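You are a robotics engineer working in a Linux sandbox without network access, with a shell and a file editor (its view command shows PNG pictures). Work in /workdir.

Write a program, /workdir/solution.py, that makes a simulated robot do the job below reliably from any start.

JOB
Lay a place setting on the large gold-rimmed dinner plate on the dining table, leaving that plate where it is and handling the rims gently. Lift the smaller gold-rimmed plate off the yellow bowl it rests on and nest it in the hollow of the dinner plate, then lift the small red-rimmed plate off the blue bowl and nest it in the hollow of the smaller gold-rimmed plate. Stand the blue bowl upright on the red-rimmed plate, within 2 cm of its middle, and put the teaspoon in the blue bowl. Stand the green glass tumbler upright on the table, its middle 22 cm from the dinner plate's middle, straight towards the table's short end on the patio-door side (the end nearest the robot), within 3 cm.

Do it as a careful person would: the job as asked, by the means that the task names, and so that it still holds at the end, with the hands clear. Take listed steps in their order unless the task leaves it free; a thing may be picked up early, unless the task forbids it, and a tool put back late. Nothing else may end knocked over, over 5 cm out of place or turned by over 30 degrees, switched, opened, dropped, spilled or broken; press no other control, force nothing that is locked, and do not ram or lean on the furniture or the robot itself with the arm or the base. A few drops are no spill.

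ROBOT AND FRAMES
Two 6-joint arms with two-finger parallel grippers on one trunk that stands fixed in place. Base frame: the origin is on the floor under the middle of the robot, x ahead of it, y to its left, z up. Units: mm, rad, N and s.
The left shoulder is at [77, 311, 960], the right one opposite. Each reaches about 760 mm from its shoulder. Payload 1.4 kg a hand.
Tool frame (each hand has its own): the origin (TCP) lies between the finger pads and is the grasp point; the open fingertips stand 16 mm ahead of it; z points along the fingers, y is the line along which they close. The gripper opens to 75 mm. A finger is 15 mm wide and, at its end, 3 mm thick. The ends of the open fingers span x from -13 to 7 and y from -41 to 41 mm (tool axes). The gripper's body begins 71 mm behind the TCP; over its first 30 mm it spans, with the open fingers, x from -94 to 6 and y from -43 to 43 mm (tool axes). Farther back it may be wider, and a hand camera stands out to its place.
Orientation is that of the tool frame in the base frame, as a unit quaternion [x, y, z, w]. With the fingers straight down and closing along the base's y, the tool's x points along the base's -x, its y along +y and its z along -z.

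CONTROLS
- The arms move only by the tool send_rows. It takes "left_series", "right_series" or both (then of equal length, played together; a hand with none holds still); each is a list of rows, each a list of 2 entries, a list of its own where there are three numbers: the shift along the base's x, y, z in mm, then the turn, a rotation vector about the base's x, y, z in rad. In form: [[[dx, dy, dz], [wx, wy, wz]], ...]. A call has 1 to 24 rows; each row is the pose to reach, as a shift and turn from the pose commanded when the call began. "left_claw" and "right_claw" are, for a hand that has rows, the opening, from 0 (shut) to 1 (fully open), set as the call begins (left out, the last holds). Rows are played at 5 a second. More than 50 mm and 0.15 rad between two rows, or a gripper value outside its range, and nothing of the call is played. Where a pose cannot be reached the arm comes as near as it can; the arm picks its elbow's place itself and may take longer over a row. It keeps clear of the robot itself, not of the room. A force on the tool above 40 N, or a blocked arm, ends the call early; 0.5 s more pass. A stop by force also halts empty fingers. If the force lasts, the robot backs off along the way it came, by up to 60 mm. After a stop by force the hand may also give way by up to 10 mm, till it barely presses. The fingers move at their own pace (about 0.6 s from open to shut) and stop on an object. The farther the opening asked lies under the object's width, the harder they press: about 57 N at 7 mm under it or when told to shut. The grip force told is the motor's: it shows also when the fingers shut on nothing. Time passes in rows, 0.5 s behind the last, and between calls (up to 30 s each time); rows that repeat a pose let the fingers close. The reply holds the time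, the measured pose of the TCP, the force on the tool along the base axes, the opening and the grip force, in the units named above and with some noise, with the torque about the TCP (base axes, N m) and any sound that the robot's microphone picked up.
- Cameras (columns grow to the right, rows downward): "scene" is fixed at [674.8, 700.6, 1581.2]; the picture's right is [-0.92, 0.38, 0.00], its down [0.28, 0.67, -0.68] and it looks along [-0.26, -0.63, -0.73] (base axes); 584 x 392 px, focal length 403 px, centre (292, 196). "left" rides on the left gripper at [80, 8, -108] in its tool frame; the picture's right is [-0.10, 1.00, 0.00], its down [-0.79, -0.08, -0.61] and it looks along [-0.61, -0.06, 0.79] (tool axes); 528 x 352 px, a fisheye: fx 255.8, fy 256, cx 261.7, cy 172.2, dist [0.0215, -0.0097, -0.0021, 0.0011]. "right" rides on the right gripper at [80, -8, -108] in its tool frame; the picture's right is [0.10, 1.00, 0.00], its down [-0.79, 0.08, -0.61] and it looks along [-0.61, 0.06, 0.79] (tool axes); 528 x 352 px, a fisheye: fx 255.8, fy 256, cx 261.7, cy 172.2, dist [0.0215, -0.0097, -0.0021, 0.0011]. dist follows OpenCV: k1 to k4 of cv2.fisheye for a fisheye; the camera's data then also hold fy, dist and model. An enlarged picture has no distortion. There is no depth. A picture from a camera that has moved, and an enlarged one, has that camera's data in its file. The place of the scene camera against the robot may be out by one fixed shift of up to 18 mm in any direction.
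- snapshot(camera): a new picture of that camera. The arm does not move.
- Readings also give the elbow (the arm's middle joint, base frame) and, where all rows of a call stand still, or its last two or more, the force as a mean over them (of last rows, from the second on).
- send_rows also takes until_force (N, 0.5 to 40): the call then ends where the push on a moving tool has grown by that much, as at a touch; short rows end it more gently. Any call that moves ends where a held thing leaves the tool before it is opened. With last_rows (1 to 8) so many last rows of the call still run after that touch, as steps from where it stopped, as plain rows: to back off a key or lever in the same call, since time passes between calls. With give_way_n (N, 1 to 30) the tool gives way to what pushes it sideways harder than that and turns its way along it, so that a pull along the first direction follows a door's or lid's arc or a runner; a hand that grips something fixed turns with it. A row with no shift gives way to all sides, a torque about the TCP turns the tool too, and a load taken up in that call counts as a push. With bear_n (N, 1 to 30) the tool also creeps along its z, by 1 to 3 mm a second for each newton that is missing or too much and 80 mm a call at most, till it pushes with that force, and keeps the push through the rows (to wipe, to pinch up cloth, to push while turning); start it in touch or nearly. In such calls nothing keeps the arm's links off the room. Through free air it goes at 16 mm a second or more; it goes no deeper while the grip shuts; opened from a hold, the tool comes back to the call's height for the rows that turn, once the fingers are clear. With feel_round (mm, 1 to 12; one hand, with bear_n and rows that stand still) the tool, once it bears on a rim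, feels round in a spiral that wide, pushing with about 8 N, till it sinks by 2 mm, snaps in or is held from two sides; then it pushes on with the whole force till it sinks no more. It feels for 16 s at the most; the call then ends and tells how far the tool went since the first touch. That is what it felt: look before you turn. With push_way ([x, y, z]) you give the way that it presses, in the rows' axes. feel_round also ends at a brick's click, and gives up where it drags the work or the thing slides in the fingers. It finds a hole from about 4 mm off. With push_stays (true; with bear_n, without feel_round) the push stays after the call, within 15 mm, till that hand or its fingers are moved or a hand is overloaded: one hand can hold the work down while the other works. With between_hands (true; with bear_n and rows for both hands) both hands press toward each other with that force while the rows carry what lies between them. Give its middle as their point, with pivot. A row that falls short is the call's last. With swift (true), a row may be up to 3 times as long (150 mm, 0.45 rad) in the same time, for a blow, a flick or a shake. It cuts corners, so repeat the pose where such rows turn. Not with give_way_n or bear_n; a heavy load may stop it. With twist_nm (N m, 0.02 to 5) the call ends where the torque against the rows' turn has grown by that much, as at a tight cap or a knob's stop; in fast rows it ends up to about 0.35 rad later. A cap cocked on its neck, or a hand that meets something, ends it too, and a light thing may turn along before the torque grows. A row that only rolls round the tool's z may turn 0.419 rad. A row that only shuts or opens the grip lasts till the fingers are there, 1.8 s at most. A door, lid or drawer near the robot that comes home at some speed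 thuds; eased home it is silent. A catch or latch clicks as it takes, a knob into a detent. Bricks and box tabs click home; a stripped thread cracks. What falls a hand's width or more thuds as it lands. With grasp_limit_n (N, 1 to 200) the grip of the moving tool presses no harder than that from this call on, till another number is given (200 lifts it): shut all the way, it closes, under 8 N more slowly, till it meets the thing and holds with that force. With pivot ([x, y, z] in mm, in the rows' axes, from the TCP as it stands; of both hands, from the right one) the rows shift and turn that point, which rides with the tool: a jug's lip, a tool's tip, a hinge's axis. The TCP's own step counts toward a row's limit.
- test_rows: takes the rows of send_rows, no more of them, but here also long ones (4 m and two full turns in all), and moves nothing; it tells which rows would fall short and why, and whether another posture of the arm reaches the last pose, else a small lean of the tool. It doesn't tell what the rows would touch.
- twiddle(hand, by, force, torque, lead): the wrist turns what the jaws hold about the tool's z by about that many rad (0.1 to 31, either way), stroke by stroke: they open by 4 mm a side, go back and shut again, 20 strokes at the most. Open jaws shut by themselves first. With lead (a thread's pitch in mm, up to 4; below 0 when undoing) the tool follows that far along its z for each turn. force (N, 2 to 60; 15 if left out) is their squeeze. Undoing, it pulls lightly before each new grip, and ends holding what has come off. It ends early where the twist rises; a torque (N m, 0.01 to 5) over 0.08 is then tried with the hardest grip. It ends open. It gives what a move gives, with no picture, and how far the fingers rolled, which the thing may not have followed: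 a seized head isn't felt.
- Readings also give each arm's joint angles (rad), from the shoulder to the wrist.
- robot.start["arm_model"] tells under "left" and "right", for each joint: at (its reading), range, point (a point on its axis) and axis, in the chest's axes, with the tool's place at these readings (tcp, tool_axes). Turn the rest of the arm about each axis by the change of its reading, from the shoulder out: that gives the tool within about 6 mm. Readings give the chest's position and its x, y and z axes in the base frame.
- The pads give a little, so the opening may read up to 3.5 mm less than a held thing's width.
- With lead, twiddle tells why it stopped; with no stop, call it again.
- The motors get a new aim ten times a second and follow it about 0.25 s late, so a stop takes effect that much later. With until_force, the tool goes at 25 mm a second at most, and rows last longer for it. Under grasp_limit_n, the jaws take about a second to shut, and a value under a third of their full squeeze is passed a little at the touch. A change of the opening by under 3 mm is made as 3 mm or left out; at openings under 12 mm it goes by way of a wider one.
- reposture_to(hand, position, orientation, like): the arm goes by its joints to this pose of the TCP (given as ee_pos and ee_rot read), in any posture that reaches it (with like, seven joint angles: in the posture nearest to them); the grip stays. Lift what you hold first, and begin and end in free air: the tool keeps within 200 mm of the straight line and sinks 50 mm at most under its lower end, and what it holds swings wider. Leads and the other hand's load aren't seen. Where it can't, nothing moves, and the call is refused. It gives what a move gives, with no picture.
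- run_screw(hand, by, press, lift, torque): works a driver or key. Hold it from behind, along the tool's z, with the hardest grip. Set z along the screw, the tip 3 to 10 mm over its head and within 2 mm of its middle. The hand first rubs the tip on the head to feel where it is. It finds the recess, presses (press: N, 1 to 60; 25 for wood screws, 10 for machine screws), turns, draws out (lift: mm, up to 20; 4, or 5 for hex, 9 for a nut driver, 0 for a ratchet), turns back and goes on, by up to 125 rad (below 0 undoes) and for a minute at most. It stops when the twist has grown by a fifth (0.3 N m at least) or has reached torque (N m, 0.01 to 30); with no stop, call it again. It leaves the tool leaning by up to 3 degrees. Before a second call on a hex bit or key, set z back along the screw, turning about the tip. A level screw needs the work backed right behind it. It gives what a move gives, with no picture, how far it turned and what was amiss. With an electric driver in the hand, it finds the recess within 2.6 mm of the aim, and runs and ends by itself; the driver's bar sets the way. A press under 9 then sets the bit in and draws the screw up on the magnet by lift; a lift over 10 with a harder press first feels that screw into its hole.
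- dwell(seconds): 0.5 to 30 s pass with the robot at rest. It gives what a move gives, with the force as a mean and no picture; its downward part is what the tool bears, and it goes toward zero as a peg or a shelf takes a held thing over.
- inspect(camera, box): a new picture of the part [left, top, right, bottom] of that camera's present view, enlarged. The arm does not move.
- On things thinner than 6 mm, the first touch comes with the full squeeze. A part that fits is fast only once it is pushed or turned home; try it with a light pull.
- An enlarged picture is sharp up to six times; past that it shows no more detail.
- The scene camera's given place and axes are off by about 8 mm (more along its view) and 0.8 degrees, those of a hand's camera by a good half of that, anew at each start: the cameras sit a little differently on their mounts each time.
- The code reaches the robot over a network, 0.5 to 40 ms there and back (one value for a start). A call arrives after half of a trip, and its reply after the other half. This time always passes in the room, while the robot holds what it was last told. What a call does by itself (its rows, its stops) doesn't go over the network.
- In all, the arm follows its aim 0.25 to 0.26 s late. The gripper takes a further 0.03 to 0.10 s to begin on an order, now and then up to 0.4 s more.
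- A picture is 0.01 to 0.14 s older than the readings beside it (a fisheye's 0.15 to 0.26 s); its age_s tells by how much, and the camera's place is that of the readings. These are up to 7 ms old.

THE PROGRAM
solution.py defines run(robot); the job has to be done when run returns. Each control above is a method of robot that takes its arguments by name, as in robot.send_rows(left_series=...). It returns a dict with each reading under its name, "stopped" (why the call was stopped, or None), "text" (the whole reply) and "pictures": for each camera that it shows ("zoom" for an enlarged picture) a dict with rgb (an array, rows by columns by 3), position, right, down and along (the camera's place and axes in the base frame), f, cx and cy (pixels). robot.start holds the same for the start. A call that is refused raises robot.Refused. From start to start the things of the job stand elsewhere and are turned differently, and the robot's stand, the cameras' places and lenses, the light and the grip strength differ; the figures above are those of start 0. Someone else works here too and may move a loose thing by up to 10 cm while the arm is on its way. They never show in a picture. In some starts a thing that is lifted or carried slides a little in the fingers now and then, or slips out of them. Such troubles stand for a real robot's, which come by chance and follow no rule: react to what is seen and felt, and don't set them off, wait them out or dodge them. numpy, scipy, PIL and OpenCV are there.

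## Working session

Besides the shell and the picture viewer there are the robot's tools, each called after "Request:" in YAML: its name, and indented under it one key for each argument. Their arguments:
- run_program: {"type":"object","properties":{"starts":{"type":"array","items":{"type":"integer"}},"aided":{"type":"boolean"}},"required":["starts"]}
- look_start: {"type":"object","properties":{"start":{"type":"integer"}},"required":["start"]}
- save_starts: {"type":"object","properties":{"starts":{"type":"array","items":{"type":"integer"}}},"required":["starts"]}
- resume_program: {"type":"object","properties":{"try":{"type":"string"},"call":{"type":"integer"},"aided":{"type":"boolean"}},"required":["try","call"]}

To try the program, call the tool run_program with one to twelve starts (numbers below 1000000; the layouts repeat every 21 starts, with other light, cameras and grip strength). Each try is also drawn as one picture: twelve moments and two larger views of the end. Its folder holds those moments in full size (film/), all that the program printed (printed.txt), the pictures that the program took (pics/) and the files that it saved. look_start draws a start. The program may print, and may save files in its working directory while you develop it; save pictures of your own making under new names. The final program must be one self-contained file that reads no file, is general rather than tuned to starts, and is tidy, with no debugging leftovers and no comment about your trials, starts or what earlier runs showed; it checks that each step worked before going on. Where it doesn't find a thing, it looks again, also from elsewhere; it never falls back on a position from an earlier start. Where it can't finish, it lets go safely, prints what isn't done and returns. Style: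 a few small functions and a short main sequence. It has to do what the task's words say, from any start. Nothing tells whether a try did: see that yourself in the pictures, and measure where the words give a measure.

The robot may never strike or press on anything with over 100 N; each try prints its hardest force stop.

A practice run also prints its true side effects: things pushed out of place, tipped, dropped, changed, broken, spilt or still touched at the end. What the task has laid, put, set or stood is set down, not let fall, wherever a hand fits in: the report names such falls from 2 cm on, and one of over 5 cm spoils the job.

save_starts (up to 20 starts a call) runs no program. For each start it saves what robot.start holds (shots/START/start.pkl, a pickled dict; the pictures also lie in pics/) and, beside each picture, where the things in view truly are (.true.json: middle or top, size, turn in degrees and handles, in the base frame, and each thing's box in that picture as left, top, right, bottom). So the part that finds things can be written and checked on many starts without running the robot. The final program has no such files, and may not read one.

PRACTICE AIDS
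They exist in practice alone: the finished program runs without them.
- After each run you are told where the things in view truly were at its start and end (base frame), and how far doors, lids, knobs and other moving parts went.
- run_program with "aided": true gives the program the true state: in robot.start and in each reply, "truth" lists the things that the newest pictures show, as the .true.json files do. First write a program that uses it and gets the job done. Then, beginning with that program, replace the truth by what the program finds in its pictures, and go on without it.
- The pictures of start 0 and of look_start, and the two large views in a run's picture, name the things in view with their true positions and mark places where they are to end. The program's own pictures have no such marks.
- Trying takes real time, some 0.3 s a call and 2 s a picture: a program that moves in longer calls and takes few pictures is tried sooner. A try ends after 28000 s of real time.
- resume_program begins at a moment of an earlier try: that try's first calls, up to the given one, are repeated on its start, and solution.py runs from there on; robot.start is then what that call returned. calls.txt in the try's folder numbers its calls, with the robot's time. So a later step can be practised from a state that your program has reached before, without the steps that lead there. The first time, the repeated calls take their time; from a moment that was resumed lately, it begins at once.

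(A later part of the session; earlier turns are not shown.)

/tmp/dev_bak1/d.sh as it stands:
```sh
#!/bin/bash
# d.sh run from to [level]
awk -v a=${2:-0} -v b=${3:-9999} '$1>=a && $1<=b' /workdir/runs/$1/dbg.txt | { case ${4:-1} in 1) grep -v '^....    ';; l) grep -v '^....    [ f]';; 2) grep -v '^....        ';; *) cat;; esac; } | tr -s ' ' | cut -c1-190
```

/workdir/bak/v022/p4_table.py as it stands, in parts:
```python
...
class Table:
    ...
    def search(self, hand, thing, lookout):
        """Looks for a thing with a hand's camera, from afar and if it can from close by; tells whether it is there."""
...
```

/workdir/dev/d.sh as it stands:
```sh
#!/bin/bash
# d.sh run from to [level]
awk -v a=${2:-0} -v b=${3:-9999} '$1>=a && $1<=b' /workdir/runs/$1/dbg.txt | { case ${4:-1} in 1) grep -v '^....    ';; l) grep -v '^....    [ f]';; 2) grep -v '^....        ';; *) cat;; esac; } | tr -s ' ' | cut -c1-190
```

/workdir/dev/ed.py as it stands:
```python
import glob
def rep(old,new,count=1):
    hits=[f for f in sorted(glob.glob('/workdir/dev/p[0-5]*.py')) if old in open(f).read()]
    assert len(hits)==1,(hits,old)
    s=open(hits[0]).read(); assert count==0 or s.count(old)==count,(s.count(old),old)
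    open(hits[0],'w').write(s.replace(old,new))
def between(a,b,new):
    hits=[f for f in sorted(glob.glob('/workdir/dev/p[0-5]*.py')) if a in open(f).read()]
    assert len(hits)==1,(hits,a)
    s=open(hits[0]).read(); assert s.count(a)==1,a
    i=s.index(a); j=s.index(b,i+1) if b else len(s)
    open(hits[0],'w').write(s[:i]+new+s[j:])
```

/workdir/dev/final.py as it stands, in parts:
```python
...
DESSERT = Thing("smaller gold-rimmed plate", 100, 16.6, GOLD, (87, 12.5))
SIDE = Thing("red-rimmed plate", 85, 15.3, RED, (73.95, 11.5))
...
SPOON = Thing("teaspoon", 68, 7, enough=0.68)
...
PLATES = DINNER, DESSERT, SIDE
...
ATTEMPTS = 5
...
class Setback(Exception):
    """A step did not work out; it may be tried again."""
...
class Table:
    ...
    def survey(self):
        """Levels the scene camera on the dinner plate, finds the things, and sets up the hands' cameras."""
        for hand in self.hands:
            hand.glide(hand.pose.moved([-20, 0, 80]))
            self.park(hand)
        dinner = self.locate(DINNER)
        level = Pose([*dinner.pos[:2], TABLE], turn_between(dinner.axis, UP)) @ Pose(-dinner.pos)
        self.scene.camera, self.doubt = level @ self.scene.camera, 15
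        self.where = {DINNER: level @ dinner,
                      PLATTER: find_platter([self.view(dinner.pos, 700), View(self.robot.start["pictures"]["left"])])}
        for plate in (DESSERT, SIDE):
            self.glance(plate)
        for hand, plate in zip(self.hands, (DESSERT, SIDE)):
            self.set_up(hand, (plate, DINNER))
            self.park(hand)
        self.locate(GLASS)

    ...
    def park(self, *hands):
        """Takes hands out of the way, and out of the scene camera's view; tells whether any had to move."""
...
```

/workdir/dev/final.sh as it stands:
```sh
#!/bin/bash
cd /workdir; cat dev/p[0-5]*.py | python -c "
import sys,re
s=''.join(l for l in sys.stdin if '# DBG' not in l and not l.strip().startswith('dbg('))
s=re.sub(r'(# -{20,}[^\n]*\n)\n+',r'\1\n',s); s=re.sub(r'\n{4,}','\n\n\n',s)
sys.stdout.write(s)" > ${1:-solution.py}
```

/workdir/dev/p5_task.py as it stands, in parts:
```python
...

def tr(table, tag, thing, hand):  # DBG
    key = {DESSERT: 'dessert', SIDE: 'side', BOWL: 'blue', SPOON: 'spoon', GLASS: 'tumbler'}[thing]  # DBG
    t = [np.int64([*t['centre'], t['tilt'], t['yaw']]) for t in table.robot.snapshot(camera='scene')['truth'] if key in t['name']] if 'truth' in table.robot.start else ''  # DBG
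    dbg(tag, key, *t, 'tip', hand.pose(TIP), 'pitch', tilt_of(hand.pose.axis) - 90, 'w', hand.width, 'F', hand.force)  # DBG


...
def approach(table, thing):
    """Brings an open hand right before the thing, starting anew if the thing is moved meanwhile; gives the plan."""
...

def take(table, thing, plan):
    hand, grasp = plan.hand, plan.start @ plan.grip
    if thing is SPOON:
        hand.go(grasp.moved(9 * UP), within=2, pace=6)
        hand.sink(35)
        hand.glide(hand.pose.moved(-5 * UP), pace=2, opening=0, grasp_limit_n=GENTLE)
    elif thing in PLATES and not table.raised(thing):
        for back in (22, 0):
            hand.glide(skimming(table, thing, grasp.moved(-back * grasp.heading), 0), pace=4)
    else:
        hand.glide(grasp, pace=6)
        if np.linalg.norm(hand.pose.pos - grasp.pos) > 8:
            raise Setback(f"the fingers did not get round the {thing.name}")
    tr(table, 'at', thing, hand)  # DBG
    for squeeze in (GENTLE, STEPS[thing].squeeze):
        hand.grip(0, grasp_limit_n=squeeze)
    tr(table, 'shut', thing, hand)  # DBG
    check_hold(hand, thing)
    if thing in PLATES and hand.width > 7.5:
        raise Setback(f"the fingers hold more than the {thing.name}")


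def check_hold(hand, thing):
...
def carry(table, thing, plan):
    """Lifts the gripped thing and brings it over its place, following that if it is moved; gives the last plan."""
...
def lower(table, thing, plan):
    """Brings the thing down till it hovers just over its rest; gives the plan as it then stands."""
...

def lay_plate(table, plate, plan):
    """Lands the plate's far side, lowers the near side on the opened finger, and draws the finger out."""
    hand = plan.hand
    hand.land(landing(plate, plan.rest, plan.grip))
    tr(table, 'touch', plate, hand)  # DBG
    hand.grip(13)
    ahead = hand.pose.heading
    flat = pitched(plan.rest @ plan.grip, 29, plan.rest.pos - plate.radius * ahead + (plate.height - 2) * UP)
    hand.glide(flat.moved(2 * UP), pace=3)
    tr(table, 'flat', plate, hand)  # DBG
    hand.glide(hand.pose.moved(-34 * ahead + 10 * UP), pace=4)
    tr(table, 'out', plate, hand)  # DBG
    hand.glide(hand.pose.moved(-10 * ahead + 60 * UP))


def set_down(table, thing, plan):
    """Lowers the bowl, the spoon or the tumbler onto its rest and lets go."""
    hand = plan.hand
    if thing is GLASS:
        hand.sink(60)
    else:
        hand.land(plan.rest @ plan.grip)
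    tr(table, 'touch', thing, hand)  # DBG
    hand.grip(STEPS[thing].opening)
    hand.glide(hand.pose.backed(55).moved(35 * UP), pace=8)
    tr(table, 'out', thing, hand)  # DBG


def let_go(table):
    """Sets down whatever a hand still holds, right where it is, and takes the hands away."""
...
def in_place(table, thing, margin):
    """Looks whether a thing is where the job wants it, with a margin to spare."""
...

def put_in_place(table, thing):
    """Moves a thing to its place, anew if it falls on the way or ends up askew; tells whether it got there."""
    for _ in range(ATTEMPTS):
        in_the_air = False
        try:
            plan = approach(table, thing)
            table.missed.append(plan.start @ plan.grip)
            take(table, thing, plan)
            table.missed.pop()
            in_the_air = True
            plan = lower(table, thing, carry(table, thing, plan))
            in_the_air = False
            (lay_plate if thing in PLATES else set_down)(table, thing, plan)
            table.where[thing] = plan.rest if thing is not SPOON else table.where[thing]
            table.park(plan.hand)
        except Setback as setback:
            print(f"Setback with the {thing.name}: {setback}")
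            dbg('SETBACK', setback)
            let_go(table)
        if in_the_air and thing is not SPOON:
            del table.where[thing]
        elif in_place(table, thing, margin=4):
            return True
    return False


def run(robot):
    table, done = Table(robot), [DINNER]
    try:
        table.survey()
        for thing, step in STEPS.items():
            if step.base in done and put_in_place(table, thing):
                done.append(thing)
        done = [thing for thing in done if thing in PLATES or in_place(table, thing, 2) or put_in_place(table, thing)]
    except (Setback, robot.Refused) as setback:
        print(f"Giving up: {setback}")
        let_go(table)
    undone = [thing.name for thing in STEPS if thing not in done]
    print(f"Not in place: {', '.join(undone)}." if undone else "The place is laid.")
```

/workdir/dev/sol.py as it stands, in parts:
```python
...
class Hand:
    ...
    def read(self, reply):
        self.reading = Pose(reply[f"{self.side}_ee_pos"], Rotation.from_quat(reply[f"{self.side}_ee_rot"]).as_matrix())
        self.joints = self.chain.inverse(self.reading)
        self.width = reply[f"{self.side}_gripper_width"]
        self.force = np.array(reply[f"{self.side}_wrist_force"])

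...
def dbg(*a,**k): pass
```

```bash
cd /workdir && bash dev/d.sh 027_start168 0 130 1; for r in 161 163 168; do echo == $r; grep -E 'tumbler' runs/027_start$r/dbg.txt | tr -s ' ' | cut -c1-120 | awk '{k=$0; sub(/^ ?[0-9]+ /,"",k); print}' | tail -22; done
```

```text
 9 platter [520. 770. 770.]/[0. 0.]
 15 mount left [-4.9 -4.4 2.5] 0.95
 19 mount left [-5. -4.3 2.5] 0.98
 25 mount right [-1.7 -1.5 -1.2] 0.95
 29 mount right [-1.7 -1.4 -1.4] 0.97
 40 PLAN smaller gold-rimmed plate left 9.42 [(40, 18), (10, 18)] 901.09
 46 at dessert tip [474.1 309. 859.1] pitch 17.93 w 19.90 F [-4.6 1. 3.3]
 48 shut dessert tip [475.3 308.6 859.5] pitch 17.76 w 4.30 F [-3.9 0.2 2.6]
 50 lift dessert tip [474.1 309.7 898.8] pitch 10.36 w 4.30 F [-0.5 0.5 -2.9]
 51 held [534.4 355.2 901.9]/[-5.4 -5.4] [533.4 357.5 899.1]/[-6.2 -5.8] tip [24.6 1.6 -5.6]
 52 over dessert tip [539.7 46.7 897.5] pitch 10.90 w 3.50 F [-4.2 7.1 -2.3]
 54 held [614.9 59.2 897. ]/[-7.5 -3.1] [612. 58.3 893.8]/[-7.5 -2. ] tip [28. 1.8 -3.1]
 57 low dessert tip [547.9 41.8 819.2] pitch 25.07 w 3.50 F [-0.7 2.1 -4.5]
 58 held [617.3 52.2 797.8]/[6.3 1.1] [616.4 50.7 795. ]/[6.5 1. ] tip [28.7 3.1 -0.4]
 60 touch dessert tip [546.8 44.2 802.8] pitch 25.48 w 3.50 F [-1.1 0.5 -0.6]
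 62 flat dessert tip [545.9 43.2 796. ] pitch 27.98 w 13.70 F [-4.3 4.5 1.2]
 63 out dessert tip [512.2 38.5 802.7] pitch 28.06 w 13.70 F [ 5.2 -6.7 -4.4]
 69 RESULT smaller gold-rimmed plate [-1.2 1.3 -0.2] 0.04
 74 PLAN red-rimmed plate left 11.89 [(-60, 18), (-40, 18)] 876.81
 81 at side tip [ 499.5 -111.8 835.9] pitch 17.61 w 18.30 F [-4.1 6.2 4.9]
 83 shut side tip [ 501.5 -113.5 839.6] pitch 17.04 w 2.30 F [-2.8 2.8 2.3]
 85 !! stopped in row 4 (left hand): the arm was blocked; the commanded pose is now the measured one ['stopped in row 4 (left hand): the arm was blocked; the commanded pose is now the measur
 85 SETBACK stopped in row 4 (left hand): the arm was blocked; the commanded pose is now the measured one
114 PLAN red-rimmed plate left 11.67 [(-61, 19), (-40, 18)] 878.86
122 at side tip [ 496.6 -104.5 839.3] pitch 18.22 w 17.90 F [-3.2 4.3 2.6]
124 shut side tip [ 497. -105.9 841.3] pitch 17.52 w 2.30 F [-1.7 2.3 2.8]
127 lift side tip [ 494.3 -105.8 880. ] pitch 10.17 w 2.30 F [-0.1 -0.4 -2. ]
128 held [ 525.9 -169.7 880.8]/[-2.4 7.6] [ 524.2 -170.2 873.7]/[-1.8 8.6] tip [15.9 5.2 1.5]
129 over side tip [562.8 101.4 887. ] pitch 10.09 w 2.30 F [ 2. -1.7 -3.9]
== 161
 33 find green tumbler [208.4 -36.8 768.3]/[-0. 0.] 0.91
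 34 find green tumbler [209.5 -37. 768.3]/[ 0. -0.] 0.91
 35 find green tumbler [209.3 -36.9 768.2]/[ 0. -0.] 0.94
 69 find green tumbler [209.3 -37. 768.2]/[ 0. -0.] 0.90
107 find green tumbler [209.4 -36.9 768.4]/[ 0. -0.] 0.89
135 find green tumbler [209.7 -36.7 768.5]/[ 0. -0.] 0.90
177 find green tumbler [209.8 -36.5 768.6]/[ 0. -0.] 0.93
181 find green tumbler [209.8 -36.8 768.6]/[ 0. -0.] 0.93
181 PLAN green tumbler right 3.68 [(70, 70), (60, 70)] 800.01
184 find green tumbler [212.9 -23.2 768.4]/[ 0. -0.] 0.74
186 find green tumbler [208.9 -37.4 769. ]/[ 0. -0.] 0.86
187 at tumbler tip [211.4 -31.7 811.6] pitch 70.31 w 74.70 F [-0.7 -0.8 1.9]
189 shut tumbler tip [210.4 -33.3 809.5] pitch 70.73 w 52.20 F [ 0.9 -0.4 2.3]
190 lift tumbler tip [210.1 -35. 840.1] pitch 70.90 w 53.60 F [ 0. 0.3 -4.5]
191 over tumbler tip [ 534.1 -184.8 842.9] pitch 70.31 w 53.60 F [-8.5 0.1 -2.6]
193 low tumbler tip [ 535.5 -185.1 838.6] pitch 70.00 w 53.60 F [0.1 0. 1.7]
197 touch tumbler tip [ 538.7 -181.3 829.3] pitch 68.60 w 53.60 F [5.7 1.3 5.2]
199 out tumbler tip [ 526.7 -199. 912. ] pitch 69.47 w 74.70 F [-7.5 0.1 -2.5]
202 find green tumbler [ 538.7 -180.4 771.1]/[-0. 0.] 0.99
203 RESULT green tumbler [ 6.9 10.8 1.1] 0.00
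208 find green tumbler [ 539.4 -179.3 771.8]/[-0. 0.] 0.99
209 RESULT green tumbler [ 7.5 11.9 1.8] 0.01
== 163
 34 find green tumbler [248.3 -84.3 768.8]/[-0. 0.] 0.86
 35 find green tumbler [250.3 -84.3 769.9]/[-0. -0.] 0.95
 36 find green tumbler [251.2 -84.5 771.2]/[-0. -0.] 0.95
 71 find green tumbler [251.7 -84.6 771.8]/[-0. -0.] 0.95
107 find green tumbler [252. -84.7 772. ]/[-0. -0.] 0.94
135 find green tumbler [252.1 -84.7 772.2]/[-0. -0.] 0.94
172 find green tumbler [252.2 -84.7 772.2]/[-0. -0.] 0.95
176 find green tumbler [252.3 -84.8 772.4]/[-0. -0.] 0.93
176 PLAN green tumbler right 3.00 [(60, 70), (60, 70)] 802.43
179 find green tumbler [250.4 -79.8 768.1]/[-0. -0.] 0.59
182 find green tumbler [252.6 -84.8 772.8]/[-0. -0.] 0.70
183 at tumbler tip [255.3 -79.9 814.6] pitch 69.92 w 74.60 F [-1. -2.3 0.6]
185 shut tumbler tip [254.2 -80.1 811.9] pitch 70.27 w 55.60 F [ 0.3 -1.2 5.2]
186 lift tumbler tip [253.9 -81.9 842.7] pitch 70.69 w 56.00 F [ 0.6 0.5 -3.7]
187 over tumbler tip [ 522.2 -194.5 844.6] pitch 70.28 w 55.00 F [-8.8 -0.2 -1.8]
192 low tumbler tip [ 528. -191.3 839.9] pitch 69.00 w 54.90 F [2.6 0.6 5.7]
195 touch tumbler tip [ 528.9 -190.6 838.5] pitch 68.21 w 54.90 F [ 4.4 1. 11.6]
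197 out tumbler tip [ 514.6 -208.6 915.7] pitch 68.92 w 74.90 F [ 3.4 1.6 -0.9]
200 find green tumbler [ 524.3 -195.6 771.4]/[-0. -0.] 0.96
201 RESULT green tumbler [3.1 3.9 1.3] 0.01
206 find green tumbler [ 524.8 -195.7 772.2]/[-0. -0.] 0.96
207 RESULT green tumbler [3.5 3.8 2. ] 0.02
== 168
 35 find green tumbler [ 309.9 -110.1 768.5]/[-0. -0.] 0.74
 36 find green tumbler [ 310.2 -110. 768.9]/[-0. -0.] 0.75
 70 find green tumbler [ 310.3 -110.1 769.1]/[-0. -0.] 0.76
 96 find green tumbler [ 310.6 -110.1 769.4]/[-0. -0.] 0.70
146 find green tumbler [ 310.6 -110.1 769.4]/[-0. -0.] 0.82
184 find green tumbler [ 310. -110. 768.6]/[-0. -0.] 0.76
220 find green tumbler [ 309.6 -110. 768.1]/[-0. -0.1] 0.76
224 find green tumbler [ 309.3 -110. 767.8]/[-0. -0.1] 0.76
224 PLAN green tumbler right 5.00 [(40, 60), (40, 60)] 799.86
227 find green tumbler [ 317.7 -105.1 772.1]/[-0. -0.1] 0.88
230 find green tumbler [ 309.2 -110. 767.6]/[-0. -0.1] 0.72
231 at tumbler tip [ 313.8 -106. 811.6] pitch 60.41 w 74.50 F [-2.5 -3.1 1.1]
233 shut tumbler tip [ 314.2 -107. 809.3] pitch 60.65 w 55.40 F [-2.1 -1.7 2.5]
234 lift tumbler tip [ 312.7 -107.3 840.6] pitch 60.93 w 55.80 F [ 1. 1.5 -3.9]
235 over tumbler tip [ 622.1 -161.2 843.6] pitch 60.34 w 55.00 F [-10.6 -0.8 -2.9]
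237 low tumbler tip [ 623. -161.5 839.6] pitch 60.11 w 55.00 F [5.6 1.5 2.8]
240 touch tumbler tip [ 624.2 -160.1 838. ] pitch 59.37 w 55.00 F [ 0.9 -0.9 5.8]
242 out tumbler tip [ 600.3 -179.6 908.6] pitch 60.51 w 74.90 F [ 1. 0. -2.3]
245 find green tumbler [ 613.9 -168.5 769. ]/[ 0. -0.] 0.85
246 RESULT green tumbler [-2. -1.6 -1. ] 0.00
253 find green tumbler [ 613.5 -168.6 768.2]/[ 0. -0.] 0.82
254 RESULT green tumbler [-2.3 -1.6 -1.6] 0.00
```

```bash
cd /workdir && cat > dev/tum.py <<'E'
import glob,re,sys,numpy as np
for f in sorted(glob.glob('/workdir/runs/0*/dbg.txt')):
    run=f.split('/')[-2]
    if int(run[:3])<int(sys.argv[1]): continue
    d={}
    for l in open(f):
        m=re.search(r'(\w+) tumbler .*tip \[(.*?)\] pitch ([\d.]+) w ([\d.]+) F \[(.*?)\]',l)
        if m: d[m[1]]=(float(m[2].split()[2]),float(m[3]),float(m[4]),float(m[5].split()[2]))
    if 'touch' in d and d['touch'][0]-d['shut'][0]>float(sys.argv[2]): print(run,'dz %.1f'%(d['touch'][0]-d['shut'][0]),'pitch',d['shut'][1],'w',[d[k][2] for k in ('shut','lift','over','touch')],'Fz',[d[k][3] for k in ('shut','lift','over','low','touch')])
    else: print('.',end='')
E
python dev/tum.py 18 6; echo; bash dev/d.sh 027_start168 78 100 3
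```

```text
..................................................................................026_start154 dz 16.3 pitch 70.0 w [56.1, 56.1, 57.3, 57.3] Fz [2.5, -3.8, -3.3, -3.5, 3.9]
......027_start161 dz 19.8 pitch 70.73 w [52.2, 53.6, 53.6, 53.6] Fz [2.3, -4.5, -2.6, 1.7, 5.2]
.027_start163 dz 26.6 pitch 70.27 w [55.6, 56.0, 55.0, 54.9] Fz [5.2, -3.7, -1.8, 5.7, 11.6]
....027_start168 dz 28.7 pitch 60.65 w [55.4, 55.8, 55.0, 55.0] Fz [2.5, -3.9, -2.9, 2.8, 5.8]
.
 78 find red-rimmed plate [ 535.8 -179.1 829.9]/[-0. 1.1] 0.82
 78 learn left miss [-5.1 3.9 -3.1] [0.7 0. ] seen 0.82 sd [0.8 1.1 0.9] chi 1.63
 78 errors [13.8 38.6 -0.8] [-0.1 0.1 0.2 3. -0.3 -1. ]
 79 go [-0.1 -0.5 0.3] [-0.1 -0.3 -0. ] [-1.9 3.1 3.7] 18.30
 80 find red-rimmed plate [ 530.7 -175.2 826.8]/[0. 0.4] 1.00
 81 go [-0.7 -0.2 -0.5] [ 0.1 -0.1 -0.1] [-4.1 6.2 4.9] 18.30
 81 at side tip [ 499.5 -111.8 835.9] pitch 17.61 w 18.30 F [-4.1 6.2 4.9]
 83 shut side tip [ 501.5 -113.5 839.6] pitch 17.04 w 2.30 F [-2.8 2.8 2.3]
 84 go [ 5.4 -6.2 31.4] [-3.9 -4. 0.1] [ 1.6 -2. -5.6] 2.30
 85 !! stopped in row 4 (left hand): the arm was blocked; the commanded pose is now the measured one ['stopped in row 4 (left hand): the arm was blocked; the commanded pose is now the measur
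 85 SETBACK stopped in row 4 (left hand): the arm was blocked; the commanded pose is now the measured one
 86 go [ 0.6 0.1 -0.1] [-0.1 0.1 0. ] [-1.8 2.4 1.8] 2.30
 87 go [-0.8 -0.2 -4.2] [ 0.6 0.7 -0.1] [-1.8 1.8 2.7] 2.30
 88 go [-0.4 2. -7.3] [1.2 1.1 0.3] [-2.3 2.9 2.6] 2.30
 89 go [ -2. 2.4 -11.5] [1.5 1.8 0.1] [-2.3 3. 3.7] 2.30
 91 go [ 2.3 -1.7 10.3] [-0.9 -0.7 0.3] [ 2.2 -2.4 -4.1] 22.60
 92 go [ 1.5 -1.6 8.4] [-0.6 -0.3 0.3] [ 2.4 -3. -3.9] 22.60
 96 find green tumbler [ 310.6 -110.1 769.4]/[-0. -0.] 0.70
 97 find yellow bowl [530.6 358.7 765. ]/[ 0.1 -0.2] 0.94
 98 find blue bowl [ 530.7 -175.2 770. ]/[0. 0.] 0.00
 99 find blue bowl [ 572.3 -165.8 870.3]/[ 5.1 -5.3] 0.03
100 find blue bowl [ 332.8 -358.1 779.5]/[-51.4 0.6] 0.16
```

```bash
cd /workdir && python - <<'E'
import pickle,numpy as np
np.set_printoptions(precision=3,suppress=True,linewidth=200)
log=pickle.load(open('runs/027_start168/log.pkl','rb'))
for i in (82,83,84,85,123,124,125,126):
    n,kw,r=log[i]
    print(i,n,r['clock'],r['left_ee_pos'],np.round(np.degrees(r['left_joint angles']),1),r['left_wrist_force'],r['left_wrist_torque'],r['stopped'])
    if 'left_series' in kw: print('   ',[ (np.round(a[0],1).tolist(),np.round(np.degrees(a[1]),1).tolist()) for a in kw['left_series']][:9])
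print(log[84][2]['text'])
print(log[84][2]['right_elbow'],log[84][2]['left_elbow'],log[84][2]['right_ee_pos'])
E
bash dev/d.sh 027_start168 124 128 3; grep -l 'blocked' runs/*/dbg.txt
```

```text
82 send_rows 119.1 [483.8, -141.7, 860.1] [ 46.7  51.8   0.  106.8 -54.3  77.1 -94.9] [-2.8, 2.8, 2.3] [0.09, -0.04, -0.06] None
    [([1.3, -1.5, 3.5], [-0.5, -0.5, -0.0]), ([1.3, -1.5, 3.5], [-0.5, -0.5, -0.0]), ([1.3, -1.5, 3.5], [-0.5, -0.5, -0.0]), ([1.3, -1.5, 3.5], [-0.5, -0.5, -0.0])]
83 send_rows 120.6 [475.3, -133.3, 864.6] [ 46.5  50.4   0.  110.7 -58.6  76.2 -92.9] [1.6, -2.0, -5.6] [0.12, 0.02, 0.0] None
    [([-1.2, 1.1, 13.8], [-1.5, -1.1, -0.2]), ([-2.3, 1.7, 21.8], [-2.9, -1.8, -0.5]), ([-2.8, 3.2, 31.6], [-4.6, -2.8, -0.5]), ([-3.3, 4.4, 39.6], [-5.9, -3.5, -0.4]), ([-3.7, 5.1, 44.7], [-6.8, -4.0, -0.4])]
84 send_rows 122.5 [476.4, -133.6, 867.7] [ 46.7  50.1   0.  110.5 -58.3  76.9 -92.8] [-0.4, -0.3, -0.3] [0.13, 0.07, -0.03] stopped in row 4 (left hand): the arm was blocked; the commanded pose is now the measured one
    [([0.2, -0.5, 1.0], [-0.0, -0.2, 0.1]), ([2.1, -3.1, 14.2], [-1.5, -1.9, 0.3]), ([3.1, -5.0, 25.7], [-2.7, -3.5, 0.4]), ([3.4, -5.8, 31.9], [-3.4, -4.3, 0.4])]
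85 send_rows 123.4 [475.8, -133.7, 862.8] [ 46.8  51.    0.  110.5 -59.2  77.1 -92.8] [-1.8, 2.4, 1.8] [0.17, 0.15, -0.04] None
    [([0.1, -1.8, -3.7], [0.0, -0.4, 0.1]), ([0.1, -1.8, -6.2], [0.0, -0.4, 0.1])]
123 send_rows 168.7 [478.7, -134.7, 860.4] [ 46.3  50.3   0.  109.3 -54.7  76.  -94.2] [-1.7, 2.3, 2.8] [0.05, 0.09, -0.03] None
    [([0.3, -0.9, 1.8], [-0.5, -0.5, -0.1]), ([0.3, -0.9, 1.8], [-0.5, -0.5, -0.1]), ([0.3, -0.9, 1.8], [-0.5, -0.5, -0.1]), ([0.3, -0.9, 1.8], [-0.5, -0.5, -0.1])]
124 send_rows 170.3 [470.4, -127.0, 864.4] [ 46.1  49.6   0.  113.  -60.3  75.1 -91.7] [0.8, -1.4, -1.7] [0.24, 0.08, -0.04] None
    [([-1.2, 1.1, 13.7], [-1.7, -1.2, -0.2]), ([-1.6, 1.8, 22.0], [-3.2, -1.8, -0.4]), ([-1.3, 3.4, 32.2], [-5.1, -2.7, -0.2]), ([-1.2, 4.6, 40.5], [-6.6, -3.4, -0.1]), ([-1.6, 4.9, 45.8], [-7.5, -3.9, -0.1])]
125 send_rows 171.7 [476.7, -127.8, 882.7] [ 45.9  48.6   0.  112.5 -61.4  75.8 -91.9] [-0.2, 0.1, -4.1] [0.23, 0.14, 0.02] None
    [([1.1, -0.5, 2.0], [-0.2, -0.3, 0.2]), ([4.5, -2.4, 16.1], [-1.6, -1.9, 0.6]), ([5.9, -3.4, 26.7], [-2.6, -3.2, 0.8]), ([6.6, -4.2, 33.2], [-3.3, -4.0, 0.8])]
126 send_rows 172.8 [474.6, -132.8, 897.5] [ 46.3  47.8   0.  112.4 -62.8  75.4 -91.9] [-0.1, -0.4, -2.0] [0.27, 0.11, 0.04] None
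    [([-2.0, -2.1, 1.3], [-0.1, -0.2, -0.5]), ([-4.6, -5.4, 8.1], [-0.9, -1.0, -1.3]), ([-5.0, -6.3, 12.4], [-1.4, -1.5, -1.4])]
clock: 122.5
left_ee_pos: [476.4, -133.6, 867.7]
left_ee_rot: [0.75, 0.202, 0.162, 0.608]
left_wrist_force: [-0.4, -0.3, -0.3]
left_wrist_torque: [0.13, 0.07, -0.03]
left_gripper_width: 2.3
left_grip_force: 57.2
left_joint angles: [0.815, 0.874, 0.0, 1.929, -1.018, 1.342, -1.62]
left_elbow: [213.1, 138.1, 1129.1]
right_ee_pos: [242.0, -387.6, 996.6]
right_ee_rot: [0.146, 0.986, -0.002, 0.085]
right_wrist_force: [0.2, 0.3, -0.4]
right_wrist_torque: [0.01, 0.03, 0.03]
right_gripper_width: 74.9
right_grip_force: 0.1
right_joint angles: [-0.456, -0.25, 0.0, 1.962, 1.267, 1.524, -0.155]
right_elbow: [18.9, -280.0, 1216.1]
left joints allow a turn about the tool's z of: [0.349, -3.665]
chest position: [-0.1, -0.0, 960.0]
chest axes: [[1.0, 0.0, -0.0001], [0.0, 1.0, 0.0], [0.0001, 0.0, 1.0]]
stops so far: 1
stopped in row 4 (left hand): the arm was blocked; the commanded pose is now the measured one
[18.9, -280.0, 1216.1] [213.1, 138.1, 1129.1] [242.0, -387.6, 996.6]
124 shut side tip [ 497. -105.9 841.3] pitch 17.52 w 2.30 F [-1.7 2.3 2.8]
125 go [ 7.1 -6.1 33.2] [-3.6 -3.8 0.3] [ 0.8 -1.4 -1.7] 2.30
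126 go [ 0.3 -4.8 15. ] [-1.8 -1.7 -0.6] [-0.2 0.1 -4.1] 2.30
127 go [2. 0.6 0.4] [-0.1 -0.1 0.3] [-0.1 -0.4 -2. ] 2.30
127 lift side tip [ 494.3 -105.8 880. ] pitch 10.17 w 2.30 F [-0.1 -0.4 -2. ]
128 find red-rimmed plate [ 524.2 -170.2 873.7]/[-1.8 8.6] 0.97
128 held [ 525.9 -169.7 880.8]/[-2.4 7.6] [ 524.2 -170.2 873.7]/[-1.8 8.6] tip [15.9 5.2 1.5]
runs/009_start0/dbg.txt
runs/027_start168/dbg.txt
```

```bash
cd /workdir && cat > dev/lifts.py <<'E'
import glob,re,sys,numpy as np
out=[]
for f in sorted(glob.glob('/workdir/runs/0*/dbg.txt')):
    run=f.split('/')[-2]
    if int(run[:3])<int(sys.argv[1]): continue
    L=open(f).read().split('\n')
    for i,l in enumerate(L):
        if 'PLAN' in l: plan=re.search(r'(left|right) .*\]',l)[0]
        m=re.search(r'shut (dessert|side)',l)
        if m:
            g=[]
            for k in L[i+1:i+8]:
                q=re.search(r' go \[(.*?)\]',k)
                if not q: break
                g.append(float(q[1].split()[2]))
            out.append((sum(g),run,m[1],plan,g))
out.sort(reverse=True)
for o in out[:14]: print(*o[1:])
print(np.percentile([o[0] for o in out],[10,50,75,90,97]))
E
python dev/lifts.py 18; grep -B6 -A2 blocked runs/009_start0/dbg.txt | cut -c1-160 | tr -s ' '
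```

```text
026_start151 side left 18.27 [(-70, 17), (-50, 18)] [33.4, 14.6, 3.1]
021_start109 side left 18.57 [(-70, 18), (-50, 18)] [33.0, 15.1, 2.4]
018_start88 side left 18.40 [(-70, 18), (-50, 18)] [35.9, 12.2, 1.1]
027_start168 side left 11.67 [(-61, 19), (-40, 18)] [33.2, 15.0, 0.4]
022_start130 side left 19.03 [(-70, 18), (-50, 18)] [33.5, 12.6, 1.7]
026_start147 side left 13.56 [(-60, 18), (-30, 18)] [32.7, 10.6, 1.3]
019_start84 side left 12.41 [(-60, 18), (-30, 18)] [31.5, 11.7, 0.2]
018_start84 side left 12.41 [(-60, 18), (-30, 18)] [32.5, 10.6, -0.1]
018_start87 side left 16.93 [(-50, 17), (-50, 18)] [31.7, 8.4, 2.7]
023_start137 side left 15.89 [(-60, 18), (-50, 18)] [31.5, 10.2, 0.4]
022_start129 side left 16.93 [(-50, 17), (-50, 18)] [32.3, 8.4, 1.4]
025_start137 side left 16.07 [(-60, 18), (-50, 18)] [32.3, 7.6, 2.1]
022_start126 side left 14.50 [(-60, 18), (-30, 18)] [32.6, 8.0, 1.1]
021_start108 side left 16.24 [(-50, 18), (-50, 18)] [33.1, 9.5, -1.0]
[10.38  20.3   24.2   37.92  43.472]
 53 go [-0.7 -1.3 -0.7] [ 0. 0. -0.5] [-0.8 -0.1 -3.4] 2.70
 54 lift dessert [ 526 320 886 2 -180] tip [458.9 344.7 889. ] pitch 17.93 w 2.70 F [-0.8 -0.1 -3.4]
 55 find smaller gold-rimmed plate [528. 319.9 877.3]/[-0.7 1.7] 0.96
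 55 held [532.9 322.6 881.6]/[-0.1 0.1] [528. 319.9 877.3]/[-0.7 1.7] tip [26.8 -0.1 -3.4]
 56 go [1.1 1.3 1.6] [ 0.1 -0.1 0. ] [-3.3 -0.5 -4.8] 2.70
 57 go [10.5 2.2 18. ] [-0.9 -3.7 1.9] [-6.2 3.6 -0.5] 3.00
 58 !! stopped in row 3 (left hand): the arm was blocked; the commanded pose is now the measured one ['stops so far: 1', 'stopped in row 3 (left hand): the arm 
 58 SETBACK stopped in row 3 (left hand): the arm was blocked; the commanded pose is now the measured one
 59 !! None ['stops so far: 1']
 59 go [1.3 0. 5.2] [-0.4 -0.6 -0.1] [0.1 0.2 0.4] 3.00
```

```bash
cd /workdir && python dev/tum.py 18 -50 | awk '{printf "%s:%s ", substr($1,10),$3}'; echo; bash dev/d.sh 027_start163 183 198 3; bash dev/d.sh 027_start168 233 242 3; ls runs/027_start163/film runs/027_start163/pics | head -30; tail -32 runs/027_start163/calls.txt | cut -c1-100
```

```text
80:3.8 84:-0.6 85:-1.3 86:-0.1 87:-1.6 88:-0.3 89:-1.8 t91:1.3 t93:1.7 94:-0.7 104:4.0 84:0.0 88:0.6 90:1.0 92:-0.5 93:3.1 100:0.2 101:3.9 102:1.3 103:2.5 105:0.3 106:-0.8 107:-1.8 95:-3.3 96:0.5 97:-1.6 98:1.4 99:0.4 108:-2.0 109:1.0 110:-1.9 111:0.5 112:2.0 113:1.1 114:3.4 115:-2.2 116:-1.5 117:-0.2 118:-0.6 119:-2.0 119:-0.6 120:0.6 121:1.0 122:3.1 123:3.7 124:2.1 125:1.2 126:2.4 127:0.4 128:-1.1 129:-1.2 130:1.9 125:2.6 131:-2.4 132:0.6 133:0.5 134:2.4 135:1.7 136:2.0 137:-1.6 138:-0.1 139:-1.8 140:0.4 146:4.7 122:2.2 125:1.5 137:0.1 141:0.6 142:0.8 143:1.5 144:1.5 146:3.9 145:2.6 147:1.7 148:-0.1 149:-1.7 150:-2.2 151:-0.3 152:-2.6 153:-0.2 154:16.3 155:0.7 156:2.6 157:0.3 158:-2.7 159:1.5 160:-1.1 161:19.8 162:1.4 163:26.6 164:1.5 165:2.7 166:2.0 167:3.7 168:28.7 169:-1.2 
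183 go [0.2 0.7 1.2] [-0.1 -0. -0.1] [-1. -2.3 0.6] 74.60
183 at tumbler tip [255.3 -79.9 814.6] pitch 69.92 w 74.60 F [-1. -2.3 0.6]
185 shut tumbler tip [254.2 -80.1 811.9] pitch 70.27 w 55.60 F [ 0.3 -1.2 5.2]
186 go [1.5 2.5 2.9] [ 0.5 -0.5 0.2] [ 0.6 0.5 -3.7] 56.00
186 lift tumbler tip [253.9 -81.9 842.7] pitch 70.69 w 56.00 F [ 0.6 0.5 -3.7]
187 go [2.3 0.5 1.1] [ 0.2 -0.2 -0.1] [-8.8 -0.2 -1.8] 55.00
187 over tumbler tip [ 522.2 -194.5 844.6] pitch 70.28 w 55.00 F [-8.8 -0.2 -1.8]
188 find dinner plate [521.2 20.6 770.1]/[-0. -0.] 0.90
189 go [-0.1 -0.4 -3.9] [ 0.1 0.6 -0.1] [-1.8 -0.5 2. ] 55.00
190 go [-0.6 -0.4 -3.9] [ 0.2 0.2 -0. ] [-6.5 -0.5 0.2] 55.00
191 go [-1. -0.2 -3.5] [-0.1 0.1 0. ] [-2. -0.4 5.2] 55.00
192 go [-3.3 -2.4 -2.3] [-0.7 0.8 -0.1] [2.6 0.6 5.7] 54.90
192 low tumbler tip [ 528. -191.3 839.9] pitch 69.00 w 54.90 F [2.6 0.6 5.7]
193 go [-0.7 -0.8 -4.3] [-0.2 0.1 0. ] [0.8 0.5 5.7] 54.90
194 go [-0.8 -0.9 -9. ] [-0.3 0.7 0. ] [4.2 0.5 8.8] 54.90
195 go [ -0.8 -0.6 -13.5] [-0.5 0.7 -0.1] [ 4.4 1. 11.6] 54.90
195 touch tumbler tip [ 528.9 -190.6 838.5] pitch 68.21 w 54.90 F [ 4.4 1. 11.6]
197 go [ 0.9 -0.1 4.4] [ 0.2 -0.3 0. ] [ 3.4 1.6 -0.9] 74.90
197 out tumbler tip [ 514.6 -208.6 915.7] pitch 68.92 w 74.90 F [ 3.4 1.6 -0.9]
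233 shut tumbler tip [ 314.2 -107. 809.3] pitch 60.65 w 55.40 F [-2.1 -1.7 2.5]
234 go [3.2 2.8 3.8] [ 0.5 -0.8 0.1] [ 1. 1.5 -3.9] 55.80
234 lift tumbler tip [ 312.7 -107.3 840.6] pitch 60.93 w 55.80 F [ 1. 1.5 -3.9]
235 go [ 0.6 -0.2 0.8] [ 0.3 -0.2 0.1] [-10.6 -0.8 -2.9] 55.00
235 over tumbler tip [ 622.1 -161.2 843.6] pitch 60.34 w 55.00 F [-10.6 -0.8 -2.9]
236 find dinner plate [615.9 53. 769.9]/[ 0.1 -0.1] 0.89
237 go [-0.3 0.2 -1.1] [0.2 0. 0.1] [5.6 1.5 2.8] 55.00
237 low tumbler tip [ 623. -161.5 839.6] pitch 60.11 w 55.00 F [5.6 1.5 2.8]
238 go [-0.8 -1. -4.2] [-0.2 0.2 -0. ] [-8.4 -0.9 0.7] 55.00
239 go [-1.1 -0.8 -9.1] [-0.3 0.3 -0.2] [2.7 1.2 4. ] 55.00
240 go [ -1.1 -1.3 -13.3] [-0.5 0.6 0.1] [ 0.9 -0.9 5.8] 55.00
240 touch tumbler tip [ 624.2 -160.1 838. ] pitch 59.37 w 55.00 F [ 0.9 -0.9 5.8]
242 go [0.3 0.4 5.9] [ 0.2 -0.5 0.4] [ 1. 0. -2.3] 74.90
242 out tumbler tip [ 600.3 -179.6 908.6] pitch 60.51 w 74.90 F [ 1. 0. -2.3]
runs/027_start163/film:
00_0s.png
01_20s.png
02_42s.png
03_65s.png
04_82s.png
05_102s.png
06_129s.png
07_155s.png
08_181s.png
09_221s.png
10_264s.png
11_299s.png

runs/027_start163/pics:
000_left.json
000_left.png
000_right.json
000_right.png
000_scene.json
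000_scene.png
008_zoom.json
008_zoom.png
009_zoom.json
009_zoom.png
010_zoom.json
010_zoom.png
011_zoom.json
011_zoom.png
012_zoom.json
175 256.8 s inspect
176 260.7 s send_rows
177 263.9 s send_rows
178 263.9 s snapshot
179 265.2 s send_rows
180 266.1 s send_rows
181 266.2 s inspect
182 269.4 s send_rows
183 270.9 s send_rows
184 272.2 s send_rows
185 274.1 s send_rows
186 277.8 s send_rows
187 277.9 s inspect
188 279.1 s send_rows
189 280.0 s send_rows
190 280.9 s send_rows
191 281.9 s send_rows
192 282.8 s send_rows
193 283.8 s send_rows
194 284.7 s send_rows
195 286.1 s send_rows
196 289.2 s send_rows
197 293.6 s send_rows
198 297.8 s send_rows
199 297.8 s inspect
200 297.9 s inspect
201 298.1 s inspect
202 298.4 s inspect
203 298.8 s inspect
204 299.1 s inspect
205 299.2 s inspect
206 299.3 s inspect
```

```bash
cd /workdir && cat dev/show.py && python - <<'E'
import pickle,numpy as np,cv2
ims=[]
for run,i in (('027_start163',187),('027_start168',235),('027_start158',None)):
    log=pickle.load(open(f'runs/{run}/log.pkl','rb'))
    if i is None:
        i=int([l for l in open(f'runs/{run}/dbg.txt') if 'over tumbler' in l][0][:3])
    im=log[i][2]['pictures']['zoom']['rgb']; ims.append(cv2.resize(im,(int(im.shape[1]*360/im.shape[0]),360)))
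cv2.imwrite('dev/a.png',np.hstack(ims)[...,::-1])
E
```

```text
import sys,pickle,cv2,numpy as np
log=pickle.load(open(f'runs/{sys.argv[1]}/log.pkl','rb')); ims=[]
for a in sys.argv[2:]:
    i=int(a)
    while not log[i][2]['pictures']: i-=1
    v=list(log[i][2]['pictures'].values())[0]['rgb'][:,:,::-1]
    k=min(528/v.shape[1],352/v.shape[0]); v=cv2.resize(v,None,fx=k,fy=k,interpolation=cv2.INTER_AREA)
    im=np.zeros((352,528,3),np.uint8); im[:v.shape[0],:v.shape[1]]=v; cv2.putText(im,str(i),(5,25),0,.8,(0,0,255),2); ims.append(im)
n=3 if len(ims)!=4 and len(ims)>2 else min(2,len(ims))
while len(ims)%n: ims.append(ims[0]*0)
cv2.imwrite('dev/a.png',np.vstack([np.hstack(ims[j:j+n]) for j in range(0,len(ims),n)]))
```

View /workdir/dev/a.png

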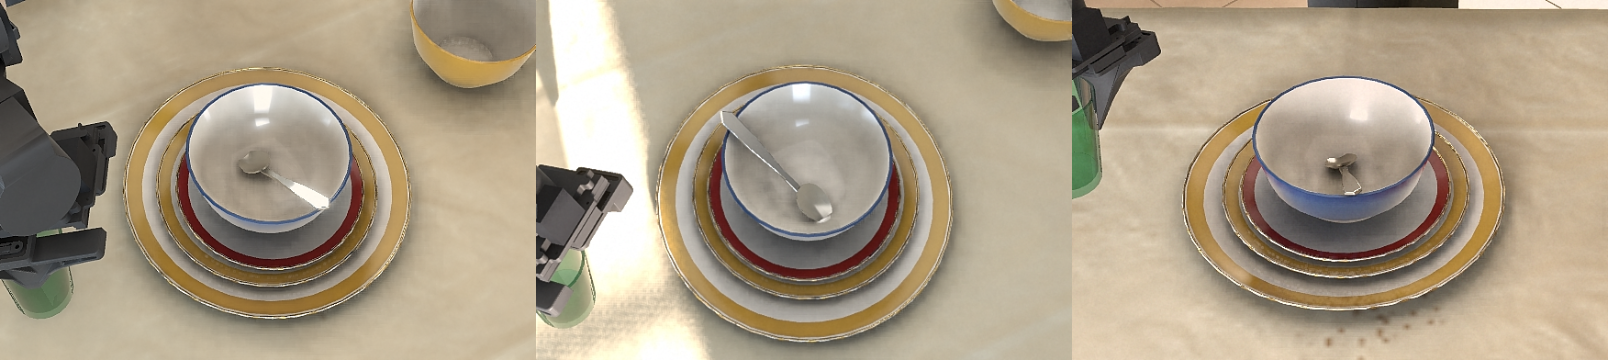

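```bash
cd /workdir && mkdir -p bak/v027 && cp dev/p[0-5]*.py bak/v027/ && cd dev && sed -i "s/tr(table, /tr(/; s/table.robot.snapshot(camera='scene')\['truth'\]/hand.robot.snapshot(camera='scene')['truth']/; s/if 'truth' in table.robot.start/if 'truth' in hand.robot.start/" p5_task.py && python - <<'E'
from ed import *
rep('def lay_plate(table, plate, plan):','def lay_plate(plate, plan):')
rep('def set_down(table, thing, plan):','def set_down(thing, plan):')
rep('''def take(table, thing, plan):
    hand, grasp = plan.hand, plan.start @ plan.grip
''','''def take(table, thing, plan):
    """Slides the fingers round the thing and shuts them, gently at first. A grasp that fails is noted as missed."""
    hand, grasp = plan.hand, plan.start @ plan.grip
    table.missed.append(grasp)
''')
rep('''        raise Setback(f"the fingers hold more than the {thing.name}")
''','''        raise Setback(f"the fingers hold more than the {thing.name}")
    table.missed.remove(grasp)
''')
between('def put_in_place(','def run(','''def move(table, thing):
    """Takes a thing to its place. While it is in the air, or in the bowl, it has no pose on the table."""
    plan = approach(table, thing)
    take(table, thing, plan)
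    del table.where[thing]
    plan = lower(table, thing, carry(table, thing, plan))
    if thing is not SPOON:
        table.where[thing] = plan.rest
    (lay_plate if thing in PLATES else set_down)(thing, plan)
    table.park(plan.hand)


def put_in_place(table, thing):
    """Moves a thing to its place, anew if it falls on the way or ends up askew; tells whether it got there."""
    for _ in range(ATTEMPTS):
        try:
            move(table, thing)
        except Setback as setback:
            print(f"Setback with the {thing.name}: {setback}")
            dbg('SETBACK', setback)
            let_go(table)
        if (thing in table.where or thing is SPOON) and in_place(table, thing, margin=4):
            return True
    return False


def still_in_place(table, thing):
    """Checks a thing once more at the end and puts it right if need be. The plates are covered by then."""
    return thing in PLATES or in_place(table, thing, margin=2) or put_in_place(table, thing)


''')
rep('if thing in PLATES or in_place(table, thing, 2) or put_in_place(table, thing)]','if still_in_place(table, thing)]')
rep('''        for hand, plate in zip(self.hands, (DESSERT, SIDE)):
            self.set_up''','''        for hand, plate in zip(self.hands, (DESSERT, SIDE)):
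            self.set_up''')
E
bash final.sh dev/final.py; awk 'length>120{print FNR": "$0}' final.py; python - <<'E'
import ast,collections
s=open('/workdir/dev/final.py').read(); t=ast.parse(s)
loads=collections.Counter(n.id for n in ast.walk(t) if isinstance(n,ast.Name) and isinstance(n.ctx,ast.Load))
attrs=collections.Counter(n.attr for n in ast.walk(t) if isinstance(n,ast.Attribute) and isinstance(n.ctx,ast.Load))
for n in ast.walk(t):
    if isinstance(n,ast.Name) and isinstance(n.ctx,ast.Store) and not loads[n.id] and n.id!='_': print('unused',n.id,n.lineno)
    if isinstance(n,ast.FunctionDef):
        if not loads[n.name] and not attrs[n.name] and not n.name.startswith('__'): print('unused def',n.name)
        used={m.id for m in ast.walk(n) if isinstance(m,ast.Name) and isinstance(m.ctx,ast.Load)}
        for a in n.args.args:
            if a.arg not in used: print('unused arg',n.name,a.arg)
        for m in ast.walk(n):
            if isinstance(m,ast.Name) and isinstance(m.ctx,ast.Store) and m.id not in used and m.id!='_': print('unused local',n.name,m.id)
        if n.end_lineno-n.lineno>24: print('long',n.name,n.end_lineno-n.lineno+1)
E
```

```text
164: AREAS = [(Pose([480, 0, TABLE]), 520)] + [(Pose([x, y, TABLE]), 180) for y in (-120, 120, -350, 350) for x in (580, 330)]
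286:             rim_shows = ((view.pixels(changed(pose, x)(rim)) - spots) * normals).sum(1) > (1.2 if dish in PLATES else 0.3)
339:             x, seen, _ = fit_outline(outline, x, [50, 50, 2, 0.001, 0.001], found, normals, peak > 0.25, max(0.8, slack / 3))
381:             score *= np.maximum(mean_along(field.real, line, facing.real) + mean_along(field.imag, line, facing.imag), 0)
488:         return Pose(knuckle - rot @ self.knuckle, rot), np.vstack([np.linspace(elbow, wrist, 5), knuckle - 68 * bent[:, 0]])
583:             aims += [aims[-1].towards(aim, part) for part in np.linspace(0, 1, 2 + int(aims[-1].distance(aim) / 36))[1:]]
610:         self.follow([self.joints_for(start.towards(goal, part)) for part in eased(start.distance(goal) / pace)], **options)
702:         yield from (found.pose for found in (self.spot(thing, *area) for area in AREAS) if found.seen > 0.82 * thing.enough)
847:     return [Pose([x, y * hand.outward, TABLE + z], attitude(heading * hand.outward, pitch)) for x, y, z, heading, pitch in
899:         ground = np.maximum(ground, table.where[larger].pos[2] + np.interp(out, [0.6, 1, 1.3], [FLOOR, larger.height, -FLOOR]))
922:         stances = [(Pose([lean / 2, 0, 0.6 * lean], turn(np.radians([0, -lean, 0]))), lean ** 2 / 3) for lean in (0, 8, 16)]
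924:         heads = [Pose([out, 0.3 * roll, max(up, abs(roll) / 8)], Rotation.from_euler("xy", [roll, slope], True).as_matrix())
955:     return crowding(table.gaps(balls, [thing])) + max(table.risk(hand, tool, 5, [thing]) for tool in way) + 40 * leverage ** 4
989:             holds.append((cost + crossing + max(table.risk(hand, p, STEPS[thing].opening, near) for p in poses), start, grip))
long find_dish 28
long find_glass 31
long find_mount 27
```

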